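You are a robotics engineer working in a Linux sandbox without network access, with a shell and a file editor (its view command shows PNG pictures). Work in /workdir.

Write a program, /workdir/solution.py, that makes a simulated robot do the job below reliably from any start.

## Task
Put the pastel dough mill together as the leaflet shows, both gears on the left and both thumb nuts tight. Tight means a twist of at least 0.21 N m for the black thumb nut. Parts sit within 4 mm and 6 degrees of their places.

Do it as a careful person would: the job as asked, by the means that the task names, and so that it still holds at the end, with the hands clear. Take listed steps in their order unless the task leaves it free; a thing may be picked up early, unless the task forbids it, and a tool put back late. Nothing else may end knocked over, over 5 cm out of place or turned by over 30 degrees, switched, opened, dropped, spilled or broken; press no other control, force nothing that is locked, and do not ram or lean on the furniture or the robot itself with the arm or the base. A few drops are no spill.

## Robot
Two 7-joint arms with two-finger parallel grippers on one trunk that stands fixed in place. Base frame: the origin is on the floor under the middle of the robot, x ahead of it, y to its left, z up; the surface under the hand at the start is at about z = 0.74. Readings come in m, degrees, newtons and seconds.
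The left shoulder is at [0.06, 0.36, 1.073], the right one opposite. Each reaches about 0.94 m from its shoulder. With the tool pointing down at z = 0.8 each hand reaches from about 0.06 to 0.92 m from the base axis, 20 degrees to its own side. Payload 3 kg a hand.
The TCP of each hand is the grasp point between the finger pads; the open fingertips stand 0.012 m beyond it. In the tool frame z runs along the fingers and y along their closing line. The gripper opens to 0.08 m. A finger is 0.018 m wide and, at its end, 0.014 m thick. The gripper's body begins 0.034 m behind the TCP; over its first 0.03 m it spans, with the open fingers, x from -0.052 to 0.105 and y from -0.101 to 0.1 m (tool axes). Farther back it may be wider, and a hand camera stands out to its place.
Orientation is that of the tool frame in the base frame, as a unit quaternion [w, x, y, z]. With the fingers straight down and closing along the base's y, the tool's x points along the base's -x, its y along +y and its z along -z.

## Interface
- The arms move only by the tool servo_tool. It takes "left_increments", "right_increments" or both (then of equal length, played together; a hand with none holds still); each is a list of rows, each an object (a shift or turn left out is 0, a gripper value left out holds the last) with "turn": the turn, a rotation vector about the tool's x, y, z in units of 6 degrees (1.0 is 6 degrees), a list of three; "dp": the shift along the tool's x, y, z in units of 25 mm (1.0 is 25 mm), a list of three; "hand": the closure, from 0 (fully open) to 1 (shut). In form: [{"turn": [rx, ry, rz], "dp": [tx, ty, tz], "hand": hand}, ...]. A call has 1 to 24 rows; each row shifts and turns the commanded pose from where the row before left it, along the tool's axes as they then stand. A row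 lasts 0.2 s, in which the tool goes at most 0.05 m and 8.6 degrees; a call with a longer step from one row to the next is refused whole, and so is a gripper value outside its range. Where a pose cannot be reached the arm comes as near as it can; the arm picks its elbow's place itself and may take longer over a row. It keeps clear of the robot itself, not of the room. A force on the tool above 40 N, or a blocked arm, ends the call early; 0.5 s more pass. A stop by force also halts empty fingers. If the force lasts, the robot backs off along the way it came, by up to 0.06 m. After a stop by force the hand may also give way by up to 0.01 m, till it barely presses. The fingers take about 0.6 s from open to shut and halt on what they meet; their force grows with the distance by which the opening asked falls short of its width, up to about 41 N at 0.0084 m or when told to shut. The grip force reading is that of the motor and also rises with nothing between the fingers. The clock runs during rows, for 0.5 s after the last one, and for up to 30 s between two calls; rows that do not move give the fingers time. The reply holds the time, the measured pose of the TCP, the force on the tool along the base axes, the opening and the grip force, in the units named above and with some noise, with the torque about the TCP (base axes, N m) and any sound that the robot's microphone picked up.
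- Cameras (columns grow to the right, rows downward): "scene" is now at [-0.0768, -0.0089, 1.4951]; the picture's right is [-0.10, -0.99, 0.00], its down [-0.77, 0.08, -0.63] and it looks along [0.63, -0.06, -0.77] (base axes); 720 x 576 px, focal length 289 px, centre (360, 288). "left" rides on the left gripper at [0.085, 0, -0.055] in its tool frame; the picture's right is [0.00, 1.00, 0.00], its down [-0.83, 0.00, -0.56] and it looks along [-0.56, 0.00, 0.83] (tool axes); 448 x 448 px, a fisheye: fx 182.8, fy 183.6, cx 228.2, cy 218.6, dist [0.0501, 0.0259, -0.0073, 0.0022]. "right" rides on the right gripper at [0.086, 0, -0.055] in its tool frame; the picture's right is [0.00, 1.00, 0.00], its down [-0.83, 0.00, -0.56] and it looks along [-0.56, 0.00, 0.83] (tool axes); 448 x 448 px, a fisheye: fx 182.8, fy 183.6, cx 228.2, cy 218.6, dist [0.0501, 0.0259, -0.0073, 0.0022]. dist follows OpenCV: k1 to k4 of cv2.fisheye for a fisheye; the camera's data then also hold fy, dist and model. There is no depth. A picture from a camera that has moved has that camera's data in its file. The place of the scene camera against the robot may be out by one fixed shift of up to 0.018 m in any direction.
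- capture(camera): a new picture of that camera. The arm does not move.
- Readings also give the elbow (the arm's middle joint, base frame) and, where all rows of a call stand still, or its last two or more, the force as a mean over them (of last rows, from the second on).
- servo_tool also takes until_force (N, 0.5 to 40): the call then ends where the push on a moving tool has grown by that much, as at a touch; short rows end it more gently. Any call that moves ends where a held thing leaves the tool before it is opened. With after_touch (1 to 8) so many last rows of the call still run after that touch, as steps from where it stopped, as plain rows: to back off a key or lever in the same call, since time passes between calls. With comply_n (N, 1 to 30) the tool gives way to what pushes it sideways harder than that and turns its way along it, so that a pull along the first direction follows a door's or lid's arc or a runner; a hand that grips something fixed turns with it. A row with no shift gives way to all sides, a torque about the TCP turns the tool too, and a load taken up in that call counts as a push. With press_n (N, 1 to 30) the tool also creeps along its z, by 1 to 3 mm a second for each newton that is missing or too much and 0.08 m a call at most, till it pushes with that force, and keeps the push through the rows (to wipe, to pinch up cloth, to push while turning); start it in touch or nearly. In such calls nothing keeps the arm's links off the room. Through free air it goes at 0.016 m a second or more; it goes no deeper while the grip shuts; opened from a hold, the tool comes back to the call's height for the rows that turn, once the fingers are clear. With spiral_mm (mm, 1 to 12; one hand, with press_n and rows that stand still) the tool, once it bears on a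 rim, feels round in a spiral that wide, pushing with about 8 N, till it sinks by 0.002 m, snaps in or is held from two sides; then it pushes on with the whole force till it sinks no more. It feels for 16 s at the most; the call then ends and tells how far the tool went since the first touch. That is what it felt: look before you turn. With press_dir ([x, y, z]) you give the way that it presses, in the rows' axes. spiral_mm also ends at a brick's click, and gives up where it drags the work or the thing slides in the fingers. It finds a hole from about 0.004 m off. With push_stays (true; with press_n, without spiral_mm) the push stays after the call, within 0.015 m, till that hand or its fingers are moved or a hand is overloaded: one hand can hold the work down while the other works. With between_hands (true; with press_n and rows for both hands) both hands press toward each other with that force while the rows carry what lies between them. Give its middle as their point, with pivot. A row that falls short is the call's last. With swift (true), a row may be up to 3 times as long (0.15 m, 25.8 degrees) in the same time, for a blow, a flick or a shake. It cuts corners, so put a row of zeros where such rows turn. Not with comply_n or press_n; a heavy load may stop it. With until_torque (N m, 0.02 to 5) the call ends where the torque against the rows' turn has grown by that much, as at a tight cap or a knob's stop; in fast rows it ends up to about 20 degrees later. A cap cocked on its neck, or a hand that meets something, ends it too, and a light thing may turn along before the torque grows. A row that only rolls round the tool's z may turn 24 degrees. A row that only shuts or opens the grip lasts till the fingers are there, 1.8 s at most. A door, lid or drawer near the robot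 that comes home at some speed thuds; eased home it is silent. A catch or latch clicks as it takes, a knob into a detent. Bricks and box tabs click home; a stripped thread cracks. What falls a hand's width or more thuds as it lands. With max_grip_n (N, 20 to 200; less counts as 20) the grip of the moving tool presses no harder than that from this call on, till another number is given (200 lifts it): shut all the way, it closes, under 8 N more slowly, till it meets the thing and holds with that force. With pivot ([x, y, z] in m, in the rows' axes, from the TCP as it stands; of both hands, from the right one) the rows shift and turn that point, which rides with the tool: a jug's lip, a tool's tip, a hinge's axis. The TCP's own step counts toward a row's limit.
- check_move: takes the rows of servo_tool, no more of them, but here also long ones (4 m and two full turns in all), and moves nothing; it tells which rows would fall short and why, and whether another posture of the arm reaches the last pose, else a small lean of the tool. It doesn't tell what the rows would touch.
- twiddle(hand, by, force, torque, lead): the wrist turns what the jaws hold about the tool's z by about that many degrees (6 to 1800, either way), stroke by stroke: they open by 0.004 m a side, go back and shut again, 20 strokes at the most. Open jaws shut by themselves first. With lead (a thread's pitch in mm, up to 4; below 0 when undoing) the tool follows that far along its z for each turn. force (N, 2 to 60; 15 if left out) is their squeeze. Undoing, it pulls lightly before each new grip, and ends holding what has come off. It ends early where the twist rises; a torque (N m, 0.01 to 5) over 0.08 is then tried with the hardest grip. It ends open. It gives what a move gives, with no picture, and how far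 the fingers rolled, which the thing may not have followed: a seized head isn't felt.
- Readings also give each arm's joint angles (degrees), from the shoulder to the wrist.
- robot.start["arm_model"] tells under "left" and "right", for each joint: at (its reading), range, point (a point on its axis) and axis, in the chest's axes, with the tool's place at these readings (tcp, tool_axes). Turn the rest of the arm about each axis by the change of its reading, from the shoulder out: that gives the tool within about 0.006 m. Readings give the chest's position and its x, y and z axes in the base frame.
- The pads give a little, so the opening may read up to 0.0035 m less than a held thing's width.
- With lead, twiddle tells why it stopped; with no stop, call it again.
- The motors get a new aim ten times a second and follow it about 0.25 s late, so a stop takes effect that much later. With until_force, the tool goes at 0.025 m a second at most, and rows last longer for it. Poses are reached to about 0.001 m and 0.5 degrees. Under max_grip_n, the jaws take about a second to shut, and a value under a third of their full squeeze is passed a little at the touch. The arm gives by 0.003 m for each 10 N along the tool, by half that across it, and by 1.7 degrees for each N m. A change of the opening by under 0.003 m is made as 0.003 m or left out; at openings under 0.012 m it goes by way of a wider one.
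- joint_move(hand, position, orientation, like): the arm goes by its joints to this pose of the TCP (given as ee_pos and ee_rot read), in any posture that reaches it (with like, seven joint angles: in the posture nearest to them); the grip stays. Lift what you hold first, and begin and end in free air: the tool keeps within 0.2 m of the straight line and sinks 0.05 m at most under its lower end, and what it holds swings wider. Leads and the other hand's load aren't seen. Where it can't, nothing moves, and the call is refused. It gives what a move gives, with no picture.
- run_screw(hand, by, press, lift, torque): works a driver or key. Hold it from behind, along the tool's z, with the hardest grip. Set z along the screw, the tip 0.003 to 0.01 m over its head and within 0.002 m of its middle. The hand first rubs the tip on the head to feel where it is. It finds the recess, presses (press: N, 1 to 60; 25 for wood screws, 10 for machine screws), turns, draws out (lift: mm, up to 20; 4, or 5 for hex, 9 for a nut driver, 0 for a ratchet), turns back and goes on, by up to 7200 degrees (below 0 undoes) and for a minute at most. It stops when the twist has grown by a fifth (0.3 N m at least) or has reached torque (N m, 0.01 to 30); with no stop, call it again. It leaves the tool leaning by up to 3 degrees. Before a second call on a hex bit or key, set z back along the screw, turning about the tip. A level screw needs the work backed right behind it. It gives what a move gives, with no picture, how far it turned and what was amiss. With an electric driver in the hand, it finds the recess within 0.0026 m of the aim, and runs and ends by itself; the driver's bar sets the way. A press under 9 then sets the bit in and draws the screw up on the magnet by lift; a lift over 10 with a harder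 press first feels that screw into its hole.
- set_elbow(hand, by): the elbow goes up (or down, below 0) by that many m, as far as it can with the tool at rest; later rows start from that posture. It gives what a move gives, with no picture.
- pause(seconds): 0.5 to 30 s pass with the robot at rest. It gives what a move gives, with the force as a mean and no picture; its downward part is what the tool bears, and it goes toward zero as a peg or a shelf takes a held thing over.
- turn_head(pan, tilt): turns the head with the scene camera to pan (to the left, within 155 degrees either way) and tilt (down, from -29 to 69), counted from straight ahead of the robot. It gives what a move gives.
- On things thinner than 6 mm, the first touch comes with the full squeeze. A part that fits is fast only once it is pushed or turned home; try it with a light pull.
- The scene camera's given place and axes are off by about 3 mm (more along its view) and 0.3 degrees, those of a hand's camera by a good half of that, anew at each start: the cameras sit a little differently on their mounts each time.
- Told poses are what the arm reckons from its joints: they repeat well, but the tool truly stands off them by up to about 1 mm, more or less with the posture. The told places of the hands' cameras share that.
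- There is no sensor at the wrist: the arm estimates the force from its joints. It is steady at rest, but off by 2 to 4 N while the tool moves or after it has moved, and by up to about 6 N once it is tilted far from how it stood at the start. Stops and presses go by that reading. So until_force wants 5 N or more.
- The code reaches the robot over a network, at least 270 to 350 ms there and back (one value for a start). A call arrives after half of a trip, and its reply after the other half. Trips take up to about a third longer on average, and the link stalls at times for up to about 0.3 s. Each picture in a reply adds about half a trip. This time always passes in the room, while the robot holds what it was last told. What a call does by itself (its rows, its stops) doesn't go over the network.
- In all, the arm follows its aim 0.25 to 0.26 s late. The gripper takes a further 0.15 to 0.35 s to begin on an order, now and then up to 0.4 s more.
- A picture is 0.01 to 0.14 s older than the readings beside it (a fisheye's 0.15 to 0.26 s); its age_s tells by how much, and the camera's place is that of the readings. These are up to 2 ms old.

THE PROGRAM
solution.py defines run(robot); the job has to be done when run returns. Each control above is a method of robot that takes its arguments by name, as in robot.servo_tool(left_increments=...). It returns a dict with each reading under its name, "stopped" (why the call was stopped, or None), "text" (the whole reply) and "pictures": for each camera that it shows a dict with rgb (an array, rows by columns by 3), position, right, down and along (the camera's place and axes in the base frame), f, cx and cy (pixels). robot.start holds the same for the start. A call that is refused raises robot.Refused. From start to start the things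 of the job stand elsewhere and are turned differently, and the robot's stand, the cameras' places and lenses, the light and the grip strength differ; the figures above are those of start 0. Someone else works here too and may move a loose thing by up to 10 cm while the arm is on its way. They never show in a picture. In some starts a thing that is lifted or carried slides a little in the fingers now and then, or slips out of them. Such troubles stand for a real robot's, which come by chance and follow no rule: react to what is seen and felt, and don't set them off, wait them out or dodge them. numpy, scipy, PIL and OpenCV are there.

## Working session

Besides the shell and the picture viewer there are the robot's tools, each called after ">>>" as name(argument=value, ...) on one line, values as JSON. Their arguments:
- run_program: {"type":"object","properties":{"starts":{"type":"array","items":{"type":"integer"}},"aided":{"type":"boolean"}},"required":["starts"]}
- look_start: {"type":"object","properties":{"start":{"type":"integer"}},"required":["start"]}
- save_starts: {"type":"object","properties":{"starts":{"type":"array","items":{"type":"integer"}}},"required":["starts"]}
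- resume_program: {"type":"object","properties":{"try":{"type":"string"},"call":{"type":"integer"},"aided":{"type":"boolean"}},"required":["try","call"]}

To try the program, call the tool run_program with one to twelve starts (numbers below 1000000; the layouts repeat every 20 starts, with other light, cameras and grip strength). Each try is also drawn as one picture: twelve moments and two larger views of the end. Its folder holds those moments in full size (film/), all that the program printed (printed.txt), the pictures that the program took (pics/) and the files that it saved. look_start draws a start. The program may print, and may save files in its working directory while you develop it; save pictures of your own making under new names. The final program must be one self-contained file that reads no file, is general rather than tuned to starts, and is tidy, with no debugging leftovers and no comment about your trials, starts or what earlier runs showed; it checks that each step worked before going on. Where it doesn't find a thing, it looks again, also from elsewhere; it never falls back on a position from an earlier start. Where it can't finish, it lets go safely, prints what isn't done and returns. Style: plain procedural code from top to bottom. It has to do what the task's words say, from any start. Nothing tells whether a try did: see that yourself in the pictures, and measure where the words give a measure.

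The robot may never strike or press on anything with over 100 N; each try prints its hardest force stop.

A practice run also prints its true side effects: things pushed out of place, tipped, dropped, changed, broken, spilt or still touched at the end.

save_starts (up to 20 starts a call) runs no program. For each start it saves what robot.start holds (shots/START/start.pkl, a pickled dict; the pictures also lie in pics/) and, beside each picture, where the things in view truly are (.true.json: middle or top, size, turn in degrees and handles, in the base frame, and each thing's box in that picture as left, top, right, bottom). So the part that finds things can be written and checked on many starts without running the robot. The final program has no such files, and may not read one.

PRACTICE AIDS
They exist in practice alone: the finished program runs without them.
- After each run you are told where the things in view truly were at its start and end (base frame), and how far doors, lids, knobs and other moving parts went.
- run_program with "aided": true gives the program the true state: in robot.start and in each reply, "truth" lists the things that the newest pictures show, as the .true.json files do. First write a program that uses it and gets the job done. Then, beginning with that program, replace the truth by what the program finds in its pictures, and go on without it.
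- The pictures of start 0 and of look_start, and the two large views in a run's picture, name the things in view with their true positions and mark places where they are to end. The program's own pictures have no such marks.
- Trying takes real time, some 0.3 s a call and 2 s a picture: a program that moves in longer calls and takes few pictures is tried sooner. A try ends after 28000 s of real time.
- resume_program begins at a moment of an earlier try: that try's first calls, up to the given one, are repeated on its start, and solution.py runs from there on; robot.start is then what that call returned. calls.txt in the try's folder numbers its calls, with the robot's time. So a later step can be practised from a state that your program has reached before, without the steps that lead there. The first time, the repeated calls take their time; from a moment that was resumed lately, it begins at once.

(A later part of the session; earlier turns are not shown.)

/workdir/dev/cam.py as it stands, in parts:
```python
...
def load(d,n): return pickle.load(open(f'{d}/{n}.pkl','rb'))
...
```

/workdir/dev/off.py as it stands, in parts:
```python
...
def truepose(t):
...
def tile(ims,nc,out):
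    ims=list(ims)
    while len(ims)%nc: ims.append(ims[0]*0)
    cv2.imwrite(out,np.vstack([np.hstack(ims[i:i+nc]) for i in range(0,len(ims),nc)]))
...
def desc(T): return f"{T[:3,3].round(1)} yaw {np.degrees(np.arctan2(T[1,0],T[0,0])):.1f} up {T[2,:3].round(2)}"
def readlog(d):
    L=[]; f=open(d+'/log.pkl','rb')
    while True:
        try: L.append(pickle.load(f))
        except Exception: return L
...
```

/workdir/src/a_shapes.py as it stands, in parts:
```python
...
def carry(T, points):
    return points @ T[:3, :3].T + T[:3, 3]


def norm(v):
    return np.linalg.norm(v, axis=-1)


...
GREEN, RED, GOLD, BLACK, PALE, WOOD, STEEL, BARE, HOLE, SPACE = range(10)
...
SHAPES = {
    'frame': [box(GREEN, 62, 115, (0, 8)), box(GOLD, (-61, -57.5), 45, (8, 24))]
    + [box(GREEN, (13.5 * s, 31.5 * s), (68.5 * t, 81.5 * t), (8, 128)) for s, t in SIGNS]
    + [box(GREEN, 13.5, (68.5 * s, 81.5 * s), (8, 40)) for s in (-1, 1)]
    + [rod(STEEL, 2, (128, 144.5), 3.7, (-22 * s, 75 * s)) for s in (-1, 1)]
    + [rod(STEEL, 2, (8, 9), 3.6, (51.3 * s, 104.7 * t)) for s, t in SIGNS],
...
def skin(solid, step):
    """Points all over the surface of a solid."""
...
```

```bash
cd /workdir && cat dev/off.py dev/log.py dev/y1.py dev/t5.py dev/x6.py dev/x7.py dev/lib.py dev/layouts.py
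```

```text
import os
os.environ['OMP_NUM_THREADS']=os.environ['OPENBLAS_NUM_THREADS']='1'
"""offline helpers"""
import sys,pickle,json,glob,os,time
_src=''.join(open(f).read() for f in sorted(glob.glob('/workdir/src/[a-y]_*.py')))
_fn='/tmp/sol%d.py'%(len(_src)); open(_fn,'w').write(_src)
exec(compile(_src,_fn,'exec'))
np.set_printoptions(precision=2,suppress=True,linewidth=200)
def reset():
    S.rays={}; S.table_tone={}; S.mount={h:np.eye(4) for h in('left','right')}; S.things=[]; S.table=None
reset()
def toolT(r,h):
    q=r[h+'_ee_rot']; T=shift(*(np.array(r[h+'_ee_pos'])*1000-TABLE)); T[:3,:3]=Rotation.from_quat([*q[1:],q[0]]).as_matrix(); return T
def oldview(path,h):
    d=pickle.load(open(path,'rb')); return make_view(h,d['pic'],toolT(d['r'],h),d['r'][h+'_width']*1000)
def truepose(t):
    k=t['name']; c=np.array(t['centre'])*1000-TABLE; y=t['yaw']
    if k in('bottom bearing','spacer block','top bearing'): return k,shift(c[0],c[1],0)@turn((y+90)*Z)
    if k=='black thumb nut': return 'thumb nut',shift(c[0],c[1],0)
    if k=='top plate': return k,shift(c[0],c[1],14)@turn(y*Z)
    if k=='wooden rest': return 'plate rest',shift(c[0],c[1],0)@turn(y*Z)
    if k=='plain roller': return k,shift(*c)@turn(y*Z)@shift(6.5)
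    if k=='hand wheel roller': return k,shift(*c)@turn(y*Z)@turn(-t['tilt']*Y)@shift(-17)
    if k=='leaflet': return k,shift(c[0],c[1],0)@turn(y*Z)@shift(0,-97,5)@turn(61*X)
    return k,shift(c[0],c[1],0)@turn(y*Z)
def tile(ims,nc,out):
    ims=list(ims)
    while len(ims)%nc: ims.append(ims[0]*0)
    cv2.imwrite(out,np.vstack([np.hstack(ims[i:i+nc]) for i in range(0,len(ims),nc)]))
def overlay(v,items,crop=None,size=448):
    im=np.clip(255*(v['lens']['rgb'][...,::-1]/220.)**0.8,0,255).astype(np.uint8)
    c,h=np.array([228.,218]),224
    if crop is not None:
        p,d=project(v,crop[0][None].astype(float)); c=p[0]; h=max(12,crop[1]*183/d[0])
    s=size/2/h; A=np.array([[-s,0,size/2+s*c[0]],[0,-s,size/2+s*c[1]]])
    im=cv2.warpAffine(im,A,(size,size),flags=cv2.INTER_CUBIC)
    for k,T in items:
        for p in edge_points(v,k,T)[1]@A[:,:2].T+A[:,2]: cv2.circle(im,(int(p[0]*16),int(p[1]*16)),10,(255,0,0),-1,cv2.LINE_AA,4)
    return im
def cmap(v):
    pal=np.array([[0,200,0],[0,0,255],[0,220,255],[255,0,255],[255,255,255],[30,100,170]],np.float32)
    return np.clip(np.nan_to_num(v['colours'][...,:6])@pal*(v['free']>50)[...,None],0,255).astype(np.uint8)[::-1,::-1]
def desc(T): return f"{T[:3,3].round(1)} yaw {np.degrees(np.arctan2(T[1,0],T[0,0])):.1f} up {T[2,:3].round(2)}"
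def readlog(d):
    L=[]; f=open(d+'/log.pkl','rb')
    while True:
        try: L.append(pickle.load(f))
        except Exception: return L
def withpics(d):
    """log entries with rgb filled in lazily: returns log and dict index->png path"""
    L=readlog(d); files=sorted(glob.glob(d+'/pics/*.png'),key=lambda p:int(os.path.basename(p).split('_')[0])); files=[p for p in files if not os.path.basename(p).startswith('000')]
    idx=[i for i,(n,kw,r) in enumerate(L) if i and not isinstance(r,str) and r.get('pictures')]
    return L,dict(zip(idx,files))
def logviews(d,only=None):
    L,P=withpics(d); rd={}; out=[]
    for i,(n,kw,r) in enumerate(L):
        if isinstance(r,str): continue
        rd.update(r)
        if i in P and (only is None or not out or i in only):
            h=kw['camera']; pic=dict(r['pictures'][h],rgb=cv2.imread(P[i])[...,::-1])
            v=make_view(h,pic,toolT(rd,h),rd[h+'_width']*1000); v['truth']=r.get('truth'); v['call']=i; out.append(v)
    return out
def alltruth(V):
    seen={}
    for v in V:
        for t in v['truth'] or []:
            k,T=truepose(t)
            if not any(k==a and norm(T[:3,3]-B[:3,3])<8 for a,B in seen.values()): seen[len(seen)]=(k,T)
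    return list(seen.values())


# ---- development only: logs every reply
import pickle as _pk, time as _tm
_run = run
def run(robot):
    f = open('log.pkl', 'wb')
    def strip(r):
        r = dict(r); r['pictures'] = {c: {k: v for k, v in p.items() if k != 'rgb'} for c, p in (r.get('pictures') or {}).items()}
        return r
    _pk.dump(('start', {}, strip(robot.start)), f)
    class W:
        start = robot.start; Refused = robot.Refused
        def __getattr__(s, n):
            def g(**kw):
                try: r = getattr(robot, n)(**kw)
                except robot.Refused as e:
                    _pk.dump((n, kw, str(e)), f); f.flush(); raise
                _pk.dump((n, kw, strip(r)), f); f.flush(); return r
            return g
    t0, c0 = _tm.time(), _tm.process_time()
    try: _run(W())
    finally: print('real %.0f cpu %.0f' % (_tm.time() - t0, _tm.process_time() - c0))


def run(robot):
    S.robot, S.read, S.table, S.things, S.held = robot, dict(robot.start), None, [], None
    S.rays, S.table_tone, S.mount = {}, {}, {h: np.eye(4) for h in SIDE}
    S.aim = {h: tool(h) for h in SIDE}
    park('right'); views = []
    for h, places in (('left', ((420, 300), (680, 300), (680, 0))), ('right', ((680, -300), (420, -300), (420, 0)))):
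        for p in places:
            travel(h, shift(*p, 310) @ DOWN); views.append(look(h))
        if h == 'left': park(h)
    S.table = find_table(views); views = [blank_surroundings(v) for v in views]
    g = grid((550, 0), (200, 200), 5)
    sc, F = best_match('frame', guesses('frame', views, g, False, 3), views)
    print(sc, F[:3, 3])
    S.things = [SimpleNamespace(kind='frame', pose=F)]
    for h in ('right', 'left'):
        s = SIDE[h]
        for x, y, z, yaw in ((-30, 0, 230, 0), (0, 10 * s, 190, -100 * s), (10, -20 * s, 210, 60 * s)):
            travel(h, shift(F[0, 3] + x, F[1, 3] + y, z) @ turn(yaw * Z) @ DOWN); look(h)
        park(h)
exec(open('/workdir/dev/off.py').read())
ims=[]
for s in map(int,sys.argv[2:]):
    t0=time.time()
    reset(); V=logviews(f'runs/010_start{s}'); F,S.mount=pickle.load(open(f'runs/010_start{s}/cal.pkl','rb'))
    truth=alltruth(V); S.table=find_table(V[:6]); g=grid((600,0),(500,800),4); g=g[on_table(g,20)]
    out=[]
    def rep(k,sc,T,W,extra=False):
        if T is None: out.append(f'{k[:8]}:none'); return
        e=min([apart(k,T,B) for a,B in truth if a==k],default=-1)
        out.append(f'{k[:8]}:{sc:.2f}'+(f' E{e:.0f}' if e>3.5 or e<0 else ''))
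        if (e>6 and not extra) or (extra and sc>0.45):
            c=carry(T,middle(k)); best=sorted(W,key=lambda v:-len(edge_points(v,k,T)[0]))[0]
            im=overlay(best,[(k,T)],crop=(c,norm(np.ptp(cloud(k,4.0),axis=0))*0.55+25),size=330); cv2.putText(im,f'{s} {k[:9]} {sc:.2f} {c.round()}',(2,14),0,0.42,(0,255,255),1); ims.append(im)
    W=among(V,[SimpleNamespace(kind='frame',pose=F)])
    sc,T=best_match('leaflet',guesses('leaflet',W,g[(g[:,0]>F[0,3])],False,2),W); rep('leaflet',sc,T,W)
    L=SimpleNamespace(kind='leaflet',pose=T)
    W=among([blank_surroundings(v) for v in W],[L]); g=g[height_map([L],8)[map_cells(g)]==0]
    for k,n in [('top plate',1),('hand wheel roller',1),('plain roller',1),('roller rest',1),('flour pan',1),('thumb nut',2),('top bearing',2),('bottom bearing',2),('spacer block',2)]:
        for i in range(n+(n>1)):
            sc,T=best_match(k,guesses(k,W,g,False,3),W); rep(k,sc,T,W,i>=n)
            if i<n and T is not None:
                W=among(W,[SimpleNamespace(kind=k,pose=T)])
                if k=='top plate': W=among(W,[SimpleNamespace(kind='plate rest',pose=shift(z=-14)@T)])
            elif i>=n: out[-1]='['+out[-1][9:]+']'
    print(s,' '.join(out),'%.0fs'%(time.time()-t0),flush=True)
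if ims: tile(ims[:15],5,sys.argv[1])
def run(robot):
    init(robot)
    import io,contextlib
    F=np.array([558.1,-50.45,0])
    def W(p): return np.array(p,float)/1000+[0,0,0.74]
    def go(h,p,yaw=None,step=0.04,fine=0,**kw):
        R=Rz(yaw)@DOWN if yaw is not None else S[h+'R']; S[h+'R']=R
        errs=[]
        for i in range(fine+1):
            with contextlib.redirect_stdout(io.StringIO()): r=move(h,W(p),R,step,**kw)
            e=(pose(h)[0]-W(p))*1000; errs.append(np.round(e,1).tolist())
            if r['stopped']: print('  STOP',p,r['stopped'],e)
            if np.abs(e).max()<0.25 or r['stopped']: break
        if fine: print('  fine',errs)
        return r
    def grip(h,w,**kw):
        r=servo(h,[{'hand':float(np.clip(1-w/80,0,1))}]*1,**kw); print('  grip',w,r[h+'_width'],r[h+'_finger_force'],r['clock'],r['text'].split('clock')[0]); return r
    def pick(h,name,p,yaw,w):
        print(name)
        go(h,[p[0],p[1],200],yaw); grip(h,w); snap(h,name+'_a')
        go(h,[p[0],p[1],p[2]+50]); pause(); snap(h,name+'_b')
        go(h,[p[0],p[1],p[2]],step=0.01,fine=1,until_force=10); snap(h,name+'_c')
        grip(h,0); pause(); snap(h,name+'_d')
        go(h,[p[0],p[1],200],step=0.025); r=pause(); print('  F',r[h+'_wrist_force'],r[h+'_wrist_torque'],r[h+'_width']); snap(h,name+'_e')
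    def place(h,name,p,yaw,zh,w,via=None):
        p=F+p
        if via is not None: go(h,[p[0],p[1],200],via)
        go(h,[p[0],p[1],200],yaw)
        go(h,[p[0],p[1],zh],step=0.02,fine=3); snap(h,name+'_f')
        r=go(h,p,step=0.005,until_force=8); print('  down',np.round((pose(h)[0]-W(p))*1000,1),r[h+'_wrist_force'],r['clock'])
        snap(h,name+'_g')
        if w is None: return
        grip(h,w); r=pause(); print('  ',r['text'].split('clock')[0]); snap(h,name+'_h')
        go(h,[p[0],p[1],200],step=0.015); pause(); snap(h,name+'_i')
    go('right',[350,-500,310],0)
    a=np.radians(-84.8)
    pick('left','pan',[371.9-12*np.cos(a),303.7-12*np.sin(a),20],-84.8,76)
    place('left','pan',[0,12,26.5],-90,160,66)
    pick('left','bb0',[490.25,194.7,22],34.6-90,40); place('left','bb0',[0,75,113],0,152,34)
    pick('left','bb1',[546,167,22],28-90,40); place('left','bb1',[0,-75,113],0,152,34)
    go('left',[350,500,310],0)
    a=np.radians(97.2); c=np.array([667.1,-99.8])+(-17+12)*np.array([np.cos(a),np.sin(a)])
    pick('right','hw',[c[0],c[1],26.5],97.2-180,60); place('right','hw',[0,-12,60],90,150,56)
    go('right',[350,-500,310],0)
    pick('left','sp0',[400.95,182,38],-155.6+90,40); place('left','sp0',[0,75,113],0,168,34)
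    pick('left','sp1',[521,374,38],-116+90,40); place('left','sp1',[0,-75,113],0,168,34)
    go('left',[350,500,310],0)
    a=np.radians(-78.35); c=np.array([471.2,-295.2])+(6.5+12)*np.array([np.cos(a),np.sin(a)])
    pick('right','pr',[c[0],c[1],39.5],-78.35+180,60); place('right','pr',[0,-12,102],90,150,56)
    go('right',[350,-500,310],0)
    pick('left','tb0',[599,285.6,19],7.6-90,40); place('left','tb0',[0,75,121.5],0,150,34)
    pick('left','tb1',[632,180,19],-107+90,40); place('left','tb1',[0,-75,121.5],0,150,34)
    pick('left','tp',[429.2,-52.8,19],-90.6,76); place('left','tp',[0,0,131],-90,154,72)
    go('left',[350,500,310],0)
    for k,(p,q) in enumerate([([390.9,-191.1,24.5],[22,-75,0]),([369,-409,24.5],[-22,75,0])]):
        pick('right','nut%d'%k,p,0,50); place('right','nut%d'%k,np.array(q)+[0,0,158],0,172,None)
        for i in range(4):
            r=robot.twiddle(hand='right',by=1800,force=15,torque=0.3,lead=1.25); S['r']=r
            print('  tw',r['stopped'],r['text'].split('clock')[0],r['clock'],r['right_ee_pos'],r['right_width']); snap('right','nut%d_t%d'%(k,i))
            if r['stopped'] or i>=1: break
        p=pose('right')[0]*1000
        go('right',[p[0],p[1],220]); pause(); snap('right','nut%d_i'%k)
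    go('right',[350,-500,310],0)
def run(robot):
    init(robot)
    import io,contextlib
    t0=time.time()
    move('right',[0.40,-0.6,1.08],DOWN)
    move('left',[0.558,0.025,0.97],DOWN)
    h='left'; p,R=pose(h); cmd=np.array([0.558,0.025,0.97])
    def step(d,n=1,still=0,**kw):
        d=np.array(d)/1000; cmd[:]+=d
        r=servo(h,[{'dp':list(DOWN.T@d/n/0.025)}]*n+[{'dp':[0,0,0]}]*still,**kw)
        p,R=pose(h); print(np.round(d*1000,1),n,still,kw,np.round((p-cmd)*1000,1),np.round(np.degrees(Rot.from_matrix(R@DOWN.T).as_rotvec()),2),r['clock'])
    for i in range(4): step([0,0,0])
    for i in range(5): step([0,0,-2])
    for i in range(4): step([0,0,-3],3,until_force=8)
    for i in range(4): step([0.3,0,0])
    for i in range(4): step([-0.3,0,0])
    for i in range(4): step([0,0.3,0],1,3)
    for i in range(3): step([0,0,10],2,3)
    for i in range(3): step([0,0,-10],2,3)
    for i in range(2): pause(1); print(np.round((pose(h)[0]-cmd)*1000,1))
    print('real',time.time()-t0)
    move('left',[0.33,0.42,1.0],DOWN); print(S['r']['left_joint angles'])
    move('left',[0.52,0.2,1.0],DOWN); print(S['r']['left_joint angles'])
    r=robot.set_elbow(hand='left',by=0.3); S['r']=r; print(r['left_joint angles'],r['left_ee_pos'],r['left_ee_rot'],r['clock'],[k for k in r if not k.startswith(('left_','right_'))])
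    step([0,0,0])
    move('left',[0.40,0.62,1.1],DOWN); print(S['r']['left_joint angles'])
    move('left',[0.52,0.2,1.0],DOWN); print(S['r']['left_joint angles'])
    move('left',[0.40,0.62,1.1],DOWN)
    move('right',[0.25,0.27,1.0],Rz(60)@DOWN); print(S['r']['right_joint angles'])
    move('right',[0.25,0.27,0.85],Rz(60)@DOWN); print(S['r']['right_joint angles'],[k for k in S['r'] if not k.startswith(('left_','right_'))])
    robot.capture(camera='scene')
import numpy as np, cv2, time, pickle
from scipy.spatial.transform import Rotation as Rot

def quat2R(q): return Rot.from_quat([q[1],q[2],q[3],q[0]]).as_matrix()
def R2quat(R):
    q=Rot.from_matrix(R).as_quat(); return [float(q[3]),float(q[0]),float(q[1]),float(q[2])]
def Rz(d): return Rot.from_euler('z',d,degrees=True).as_matrix()
def Ry(d): return Rot.from_euler('y',d,degrees=True).as_matrix()
def Rx(d): return Rot.from_euler('x',d,degrees=True).as_matrix()
DOWN=np.diag([-1.,1,-1])
S={}
def init(robot):
    S['robot']=robot; S['r']=robot.start; S['n']=0
def pose(h):
    r=S['r']; return np.array(r[h+'_ee_pos'],float), quat2R(r[h+'_ee_rot'])
def rows_to(p0,R0,p1,R1,step=0.04,turn=8.0):
    rv=Rot.from_matrix(R0.T@R1).as_rotvec()
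    n=max(1,int(np.ceil(max(np.linalg.norm(p1-p0)/step,np.degrees(np.linalg.norm(rv))/turn))))
    rows=[];R=R0.copy()
    for i in range(n):
        rows.append({'dp':[float(x) for x in R.T@(p1-p0)/n/0.025],'turn':[float(x) for x in np.degrees(rv)/n/6]})
        R=R@Rot.from_rotvec(rv/n).as_matrix()
    return rows
def servo(h,rows,**kw):
    r=S['robot'].servo_tool(**{h+'_increments':rows},**kw); S['r']=r
    if r['stopped']: print('STOP',r['stopped'])
    return r
def move(h,p,R=None,step=0.04,**kw):
    p0,R0=pose(h)
    if R is None: R=R0
    rows=rows_to(p0,R0,np.array(p,float),R,step)
    for i in range(0,len(rows),24):
        r=servo(h,rows[i:i+24],**kw)
        if r['stopped']: break
    p1,R1=pose(h)
    print('move',h,np.round(p,4),'err',np.round((p1-p)*1000,1),np.round(np.degrees(Rot.from_matrix(R.T@R1).as_rotvec()),2),'t',r['clock'],'F',r[h+'_wrist_force'],'pics',list(r.get('pictures',{}) or {}))
    return r
CAMP=np.array([0.085,0,-0.055]); CAMR=np.array([[0,1,0],[-0.8272,0,-0.5619],[-0.5619,0,0.8272]]).T
def look_pose(cam,target,down_hint):
    z=np.array(target,float)-cam; z/=np.linalg.norm(z)
    y=np.array(down_hint,float); y-=z*(y@z); y/=np.linalg.norm(y)
    x=np.cross(y,z)
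    R=np.c_[x,y,z]@CAMR.T
    R=Rot.from_matrix(R).as_matrix()
    return np.array(cam)-R@CAMP,R
def snap(h,name):
    r=S['robot'].capture(camera=h)
    pic=r['pictures'][h]
    pickle.dump({'pic':pic,'r':{k:v for k,v in {**S['r'],**r}.items() if k!='pictures'}},open(name+'.pkl','wb'))
    return pic

def pause(t=0.5):
    S['r']=S['robot'].pause(seconds=t); return S['r']
import json, pickle, numpy as np, cv2
ims=[]
for s in range(20):
    seen={}
    for c in ['scene','left','right']:
        t=json.load(open(f'shots/{s}/pics/000_{c}.true.json'))
        for th in t['things']:
            seen[(th['name'],tuple(th['centre']))]=th
    d=pickle.load(open(f'shots/{s}/start.pkl','rb'))
    print('--- start',s, d['left_ee_pos'], d['right_ee_pos'], d['chest position'], d['head pan, tilt'], d['pictures']['scene']['f'], d['pictures']['left']['f'])
    print('; '.join(f"{k[0]} {th['centre']} {th['yaw']:.0f}"+(f" t{th['tilt']}" if th['tilt'] else '') for k,th in sorted(seen.items())))
    im=d['pictures']['scene']['rgb'][130:400,100:620]
    ims.append(im)
for k in range(2):
    rows=[np.hstack(ims[k*10+i*2:k*10+i*2+2]) for i in range(5)]
    cv2.imwrite(f'viz/layouts{k}.png',np.vstack(rows)[:,:,::-1])
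```

View /workdir/start0/pics/000_scene.png

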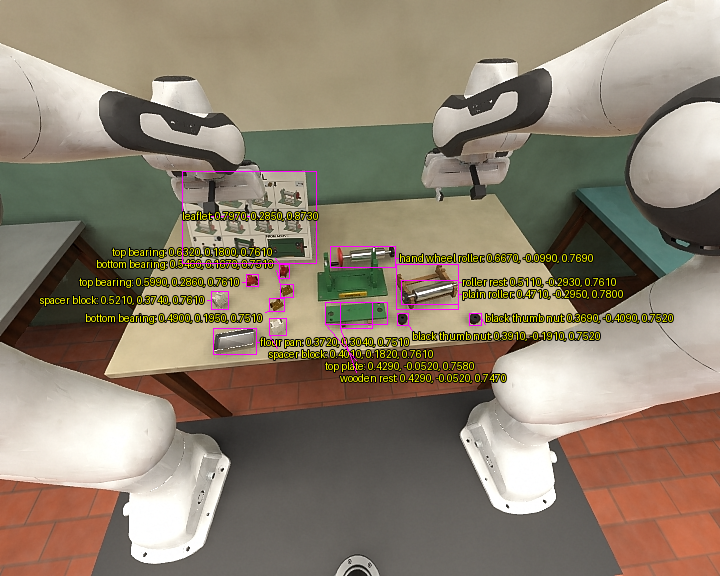

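```bash
cd /workdir && cat > dev/t6.py <<'EOF'
exec(open('/workdir/dev/off.py').read())
def shottruth(s):
    seen=[]
    for c in ['scene','left','right']:
        for t in json.load(open(f'/workdir/shots/{s}/pics/000_{c}.true.json'))['things']:
            k,T=truepose(t)
            if not any(k==a and norm(T[:3,3]-B[:3,3])<8 for a,B in seen): seen.append((k,T))
    return seen
if __name__=='__main__':
    pal={GREEN:(0,160,0),RED:(0,0,255),GOLD:(0,200,255),BLACK:(0,0,0),PALE:(255,255,255),WOOD:(40,100,160),STEEL:(200,120,120),HOLE:(128,128,128),SPACE:(190,190,190)}
    ims=[]
    for s in range(20):
        im=np.full((260,420,3),150,np.uint8); tr=shottruth(s); P=[]
        for k,T in tr:
            if k not in SHAPES: print(s,k); continue
            for so in SHAPES[k]:
                for p in carry(T,skin(so,3 if k!='leaflet' else 6)): P.append((p[2] if so[0]!=SPACE else -1,p[0],p[1],so[0]))
        for z,x,y,c in sorted(P):
            r,cc=int(260-(x-200)/3),int(210-y/3)
            if 0<=r<260 and 0<=cc<420: im[r,cc]=pal[c]
        cv2.putText(im,f'{s} n={len(tr)}',(2,14),0,0.5,(255,0,0),1); im[-1]=0; im[:,-1]=0; ims.append(im)
    tile(ims,4,'viz/tops.png')
EOF
python3 dev/t6.py
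```

```text
(no output)
```

View /workdir/viz/tops.png

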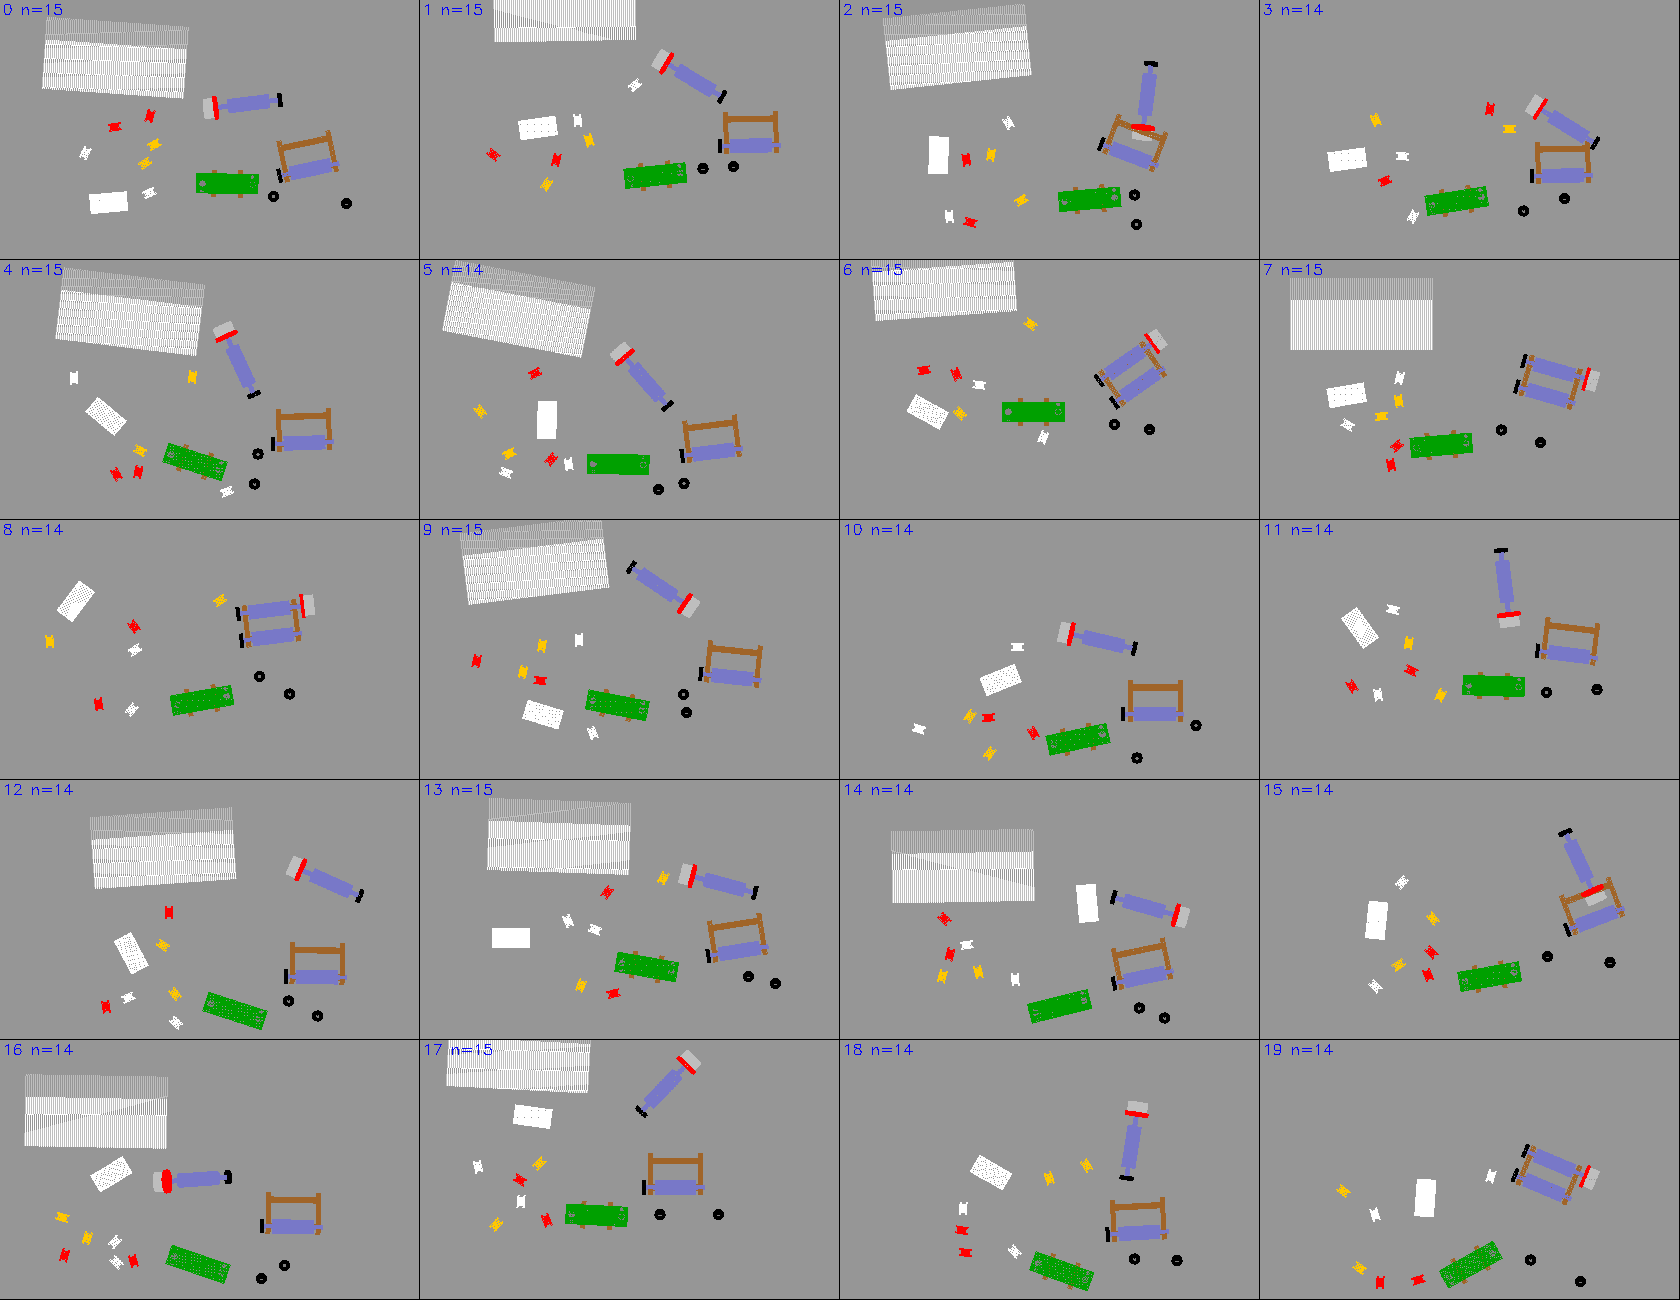

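```bash
cd /workdir && cat > dev/t.py <<'EOF'
exec(open('/workdir/dev/off.py').read())
d=pickle.load(open('shots/0/start.pkl','rb')); m=d['arm_model']['left']
print(m if not isinstance(m,dict) else {k:v for k,v in m.items()})
L=readlog('runs/010_start20')
for n,kw,r in L[1:4]: print(n,{k:(v if k!='pictures' else 0) for k,v in r.items() if not k.startswith('right') and k!='truth'})
for s in range(20,32):
    F,M=pickle.load(open(f'runs/010_start{s}/cal.pkl','rb')); print(s,desc(F))
EOF
python3 dev/t.py | cut -c1-1500; grep -n "tw \|down\|STOP\| F " runs/008_start0/printed.txt | cut -c1-260 | head -50
```

```text
{'at': [8.07, -1.12, 3.33, 123.23, 0.07, 57.9, 11.33], 'range': [[-164.0, 164.0], [-99.0, 99.0], [-164.0, 164.0], [6.0, 174.0], [-164.0, 164.0], [-33.0, 179.0], [-209.0, 119.0]], 'point': [[0.06, 0.36, 0.0], [0.06, 0.36, 0.0], [0.0539, 0.3609, 0.3159], [0.1347, 0.3446, 0.3175], [0.4966, 0.2718, 0.1833], [0.4966, 0.2718, 0.1833], [0.5829, 0.2545, 0.0763]], 'axis': [[0.0, 0.0, -1.0], [0.1403, 0.9901, 0.0], [0.0193, -0.0027, -0.9998], [0.1975, 0.9803, 0.0011], [-0.8305, 0.1667, 0.5315], [0.1969, 0.9804, 0.0], [0.0002, -0.0001, 1.0]], 'slides': [False, False, False, False, False, False, False], 'tcp': [0.5829, 0.2545, -0.0237], 'tool_axes': [[-1.0, 0.0004, 0.0002], [0.0004, 1.0, 0.0001], [-0.0002, 0.0001, -1.0]]}
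servo_tool {'stopped': None, 'text': "clock: 3.1\nleft_ee_pos: [0.6614, 0.2004, 1.1097]\nleft_ee_rot: [0.0, 0.0, 1.0, 0.0]\nleft_wrist_force: [-0.4, -0.8, 0.7]\nleft_wrist_torque: [0.08, 0.02, 0.01]\nleft_width: 0.08\nleft_finger_force: 0.0\nleft_joint angles: [10.1, 11.6, 5.2, 97.7, -1.1, 70.7, 15.6]\nleft_elbow: [0.2008, 0.3269, 1.3661]\nright_ee_pos: [0.4, -0.6201, 1.09]\nright_ee_rot: [0.0, 0.0, 1.0, 0.001]\nright_wrist_force: [1.4, 1.0, 2.1]\nright_wrist_torque: [-0.13, 0.09, 0.07]\nright_width: 0.08\nright_finger_force: 0.0\nright_joint angles: [-13.6, -23.4, -21.9, 138.4, -9.4, 63.8, -29.7]\nright_elbow: [-0.0011, -0.377, 1.3931]\nright joints allow a turn about the tool's z of: [160.0, -220.0]\nchest position: [-0.0, 0.0001, 1.073]\nchest axes: [[1.0, -0.0001, -0.0001], [0.0001, 1.0, 0.0], [0.0001, 0.0, 1.0]]\nhead pan, tilt: [-5.1, 52.1]", 'clock': 3.1, 'left_ee_pos': [0.6614, 0.2004, 1.1097], 'left_ee_rot': [0.0, 0.0, 1.0, 0.0], 'left_wrist_force': [-0.4, -0.8, 0.7], 'left_wrist_torque': [0.08, 0.02, 0.01], 'left_width': 0.08, 'left_finger_force': 0.0, 'left_joint angles': [10.1, 11.6, 5.2, 97.7, -1.1, 70.7, 15.6], 'left_elbow': [0.2008, 0.3269, 1.3661], 'chest position': [-0.0, 0.0001, 1.073], 'chest axes': [[1.0, -0.0001, -0.0001], [0.0001, 1.0, 0.0], [0.0001, 0.0, 1.0]], 'head pan, tilt': [-5.1, 52.1], 'pictures': 0}
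servo_tool {'stopped': None, 'text': "clock: 5.8\nleft_ee_pos: [0.4197, 0.3003, 1.0524]\nleft_ee_rot: [0.0, 0.0, 1.0, -0.001]\nleft_wrist_force: [-1.1, -1.8, -0.3]\nleft_wrist_torque: [0.24, -0.18, -0.04]\nleft_width: 0.08\nleft_finger_force: 0.1\nleft_joint angles: [7.4, -31.7, 1.9, 152.5, 1.2, 59.1, 8.4]\nleft_elbow: [-0.0358, 0.3701, 1.3848]\nright_ee_pos: [0.4008, -0.6196, 1.09]\nright_ee_rot: [0.0, 0.0, 1.0, 0.0]\nright_wrist_force: [1.3, 1.1, 1.9]\nright_wrist_torque: [-0.13, 0.1, 0.02]\nright_width: 0.08\nright_finger_force: 0.0\nright_joint angles: [-13.6, -23.3, -21.8, 138.3, -9.4, 63.8, -29.5]\nright_elbow: [0.0001, -0.3772, 1.3939]\nleft joints allow a turn about the tool's z of: [270.0, -160.0]\nchest position: [-0.0, 0.0001, 1.073]\nchest axes: [[1.0, 0.0002, -0.0001], [-0.0002, 1.0, 0.0], [0.0001, 0.0, 1.0]]\nhead pan, tilt: [-5.1, 52.1]", 'clock': 5.8, 'left_ee_pos': [0.4197, 0.3003, 1.0524], 'left_ee_rot': [0.0, 0.0, 1.0, -0.001], 'left_wrist_force': [-1.1, -1.8, -0.3], 'left_wrist_torque': [0.24, -0.18, -0.04], 'left_width': 0.08, 'left_finger_force': 0.1, 'left_joint angles': [7.4, -31.7, 1.9, 152.5, 1.2, 59.1, 8.4], 'left_elbow': [-0.0358, 0.3701, 1.3848], "left joints allow a turn about the tool's z of": [270.0, -160.0], 'chest position': [-0.0, 0.0001, 1.073], 'chest axes': [[1.0, 0.0002, -0.0001], [-0.0002, 1.0, 0.0], [0.0001, 0.0, 1.0]], 'head pan, tilt': [-5.1, 52.1], 'pictures': 0}
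servo_tool {'stopped': None, 'text': "clock: 6.8\nleft_ee_pos: [0.4196, 0.3004, 1.0501]\nleft_ee_rot: [-0.001, 0.0, 1.0, 0.0]\nleft_wrist_force: [-2.4, -1.6, -0.3]\nleft_wrist_torque: [0.15, -0.24, 0.0]\nleft_width: 0.08\nleft_finger_force: 0.0\nleft_joint angles: [7.4, -31.4, 1.9, 152.6, 1.2, 58.8, 8.4]\nleft_elbow: [-0.0341, 0.3698, 1.3861]\nright_ee_pos: [0.4005, -0.6198, 1.0901]\nright_ee_rot: [0.0, 0.001, 1.0, 0.0]\nright_wrist_force: [1.2, 1.0, 1.6]\nright_wrist_torque: [-0.12, 0.1, 0.02]\nright_width: 0.08\nright_finger_force: 0.1\nright_joint angles: [-13.6, -23.3, -21.8, 138.3, -9.4, 63.8, -29.5]\nright_elbow: [0.0001, -0.3772, 1.3939]\nleft joints allow a turn about the tool's z of: [270.0, -160.0]\nchest position: [-0.0001, 0.0001, 1.073]\nchest axes: [[1.0, 0.0, 0.0], [0.0, 1.0, 0.0], [0.0, 0.0, 1.0]]\nhead pan, tilt: [-5.1, 52.1]", 'clock': 6.8, 'left_ee_pos': [0.4196, 0.3004, 1.0501], 'left_ee_rot': [-0.001, 0.0, 1.0, 0.0], 'left_wrist_force': [-2.4, -1.6, -0.3], 'left_wrist_torque': [0.15, -0.24, 0.0], 'left_width': 0.08, 'left_finger_force': 0.0, 'left_joint angles': [7.4, -31.4, 1.9, 152.6, 1.2, 58.8, 8.4], 'left_elbow': [-0.0341, 0.3698, 1.3861], "left joints allow a turn about the tool's z of": [270.0, -160.0], 'chest position': [-0.0001, 0.0001, 1.073], 'chest axes': [[1.0, 0.0, 0.0], [0.0, 1.0, 0.0], [0.0, 0.0, 1.0]], 'head pan, tilt': [-5.1, 52.1], 'pictures': 0}
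20 [557.7 -49.    0. ] yaw -0.0 up [0. 0. 1.]
21 [607.9 -50.9  -0.1] yaw -0.0 up [-0. -0.  1.]
22 [508.6   0.8  -0.1] yaw -0.0 up [ 0. -0.  1.]
23 [509.   -0.1  -0.1] yaw 0.0 up [ 0. -0.  1.]
24 [507.2   0.3  -0.1] yaw -0.0 up [ 0. -0.  1.]
25 [508.6  50.7  -0.2] yaw -0.1 up [ 0. -0.  1.]
26 [657.   49.9  -0.1] yaw -0.1 up [-0.  0.  1.]
27 [558.1  49.7  -0. ] yaw -0.1 up [-0. -0.  1.]
28 [607.9  49.5   0. ] yaw -0.1 up [-0. -0.  1.]
29 [557.9  -1.2  -0.2] yaw 0.0 up [ 0. -0.  1.]
30 [456.9 -49.6  -0.1] yaw -0.0 up [-0.  0.  1.]
31 [608.5  -0.8   0. ] yaw -0.1 up [-0. -0.  1.]
5:  F [-0.6, -1.0, -1.5] [0.27, -0.05, -0.12] 0.0554
7:  STOP [558.1  -38.45  26.5 ] stopped in row 3 (left hand): the force on the tool changed by as much as was asked; the commanded pose now lies on the row's line, as far along as the tool got [ 0.9  -0.85  5.3 ]
8:  down [ 0.9 -0.8  5.3] [-2.4, -0.7, 2.0] 38.4
15:  F [-1.8, -1.2, -1.5] [0.2, -0.06, -0.13] 0.0209
17:  down [ 0.   0.3 -0.9] [-0.4, -0.4, -0.6] 73.9
24:  F [-1.4, 0.3, -1.2] [0.01, 0.02, -0.06] 0.021
26:  down [-0.1 -0.3 -0.7] [-1.6, 0.0, 0.4] 110.0
31:  STOP [np.float64(667.7266661678216), np.float64(-104.76057350657238), 76.5] stopped in row 4 (right hand): the force on the tool passed its limit at 72 N (the readings are from after the stop); the commanded pose is now the measured one [-0.22666617 -0.53
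32:  STOP [np.float64(667.7266661678216), np.float64(-104.76057350657238), 26.5] stopped in row 2 (right hand): the force on the tool changed by as much as was asked; the commanded pose now lies on the row's line, as far along as the tool got [ 0.27333383 -0.5
35:  F [-0.7, -1.5, -1.0] [0.11, 0.03, 0.16] 0.0
37:  down [ 0.4  0.2 -0.1] [-0.6, -1.3, 0.8] 154.9
44:  F [-0.7, -1.3, -1.4] [0.25, -0.06, -0.17] 0.0208
45:  STOP [np.float64(558.1), np.float64(24.549999999999997), 200] stopped in row 3 (left hand): the held thing left the tool; the commanded pose is now the measured one [-107.3   107.25    0.4 ]
47:  down [-0.3 -0.   0. ] [-1.3, -0.5, 1.5] 197.6
54:  STOP [521, 374, 200] stopped in row 7 (left hand): the held thing left the tool; the commanded pose is now the measured one [-0.5  0.3 -9.1]
55:  F [-0.5, 0.2, -1.9] [0.09, 0.01, -0.15] 0.0
57:  down [-0.6 -0.5 -0.1] [-0.8, -0.6, 0.0] 236.1
64:  F [0.1, -1.9, -3.4] [0.03, -0.17, -0.01] 0.0392
66:  down [ 0.7  0.2 -0.1] [0.9, -1.1, -2.4] 280.0
73:  F [-0.6, -2.1, -0.8] [0.4, -0.04, -0.14] 0.0209
75:  down [ 0.  -0.   0.8] [-0.7, -0.2, 1.5] 319.4
82:  F [-1.7, -1.1, -1.6] [0.1, -0.21, -0.25] 0.0209
84:  down [13.4 51.5 75.4] [-1.1, -0.9, 1.7] 353.3
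91:  STOP [429.2, -52.8, 200] stopped in row 8 (left hand): the held thing left the tool; the commanded pose is now the measured one [ -0.1   0.3 -14.3]
92:  F [-0.5, -1.5, -0.7] [0.34, -0.04, -0.12] 0.0
94:  down [-0.1 -0.1 -0.7] [-1.0, -1.7, -0.3] 386.8
101:  F [0.9, -0.6, -2.0] [0.21, 0.1, 0.18] 0.0305
103:  STOP [ 580.1  -125.45  158.  ] stopped in row 3 (right hand): the force on the tool changed by as much as was asked; the commanded pose now lies on the row's line, as far along as the tool got [ 0.6   0.35 10.1 ]
104:  down [ 0.6  0.4 10.1] [0.5, -0.9, 0.4] 427.8
105:  tw None  493.9 [0.58, -0.1253, 0.9055] 0.0476
106:  tw None  559.1 [0.5801, -0.1252, 0.9034] 0.0476
111:  F [0.1, -0.8, -1.1] [0.14, -0.01, 0.04] 0.0304
113:  STOP [536.1   24.55 158.  ] stopped in row 3 (right hand): the force on the tool changed by as much as was asked; the commanded pose now lies on the row's line, as far along as the tool got [-0.4   0.45  9.9 ]
114:  down [-0.4  0.5  9.9] [0.3, -1.5, 1.1] 595.6
115:  tw None  662.3 [0.5357, 0.0245, 0.9047] 0.0478
116:  tw None  728.1 [0.5359, 0.025, 0.9026] 0.0476
```

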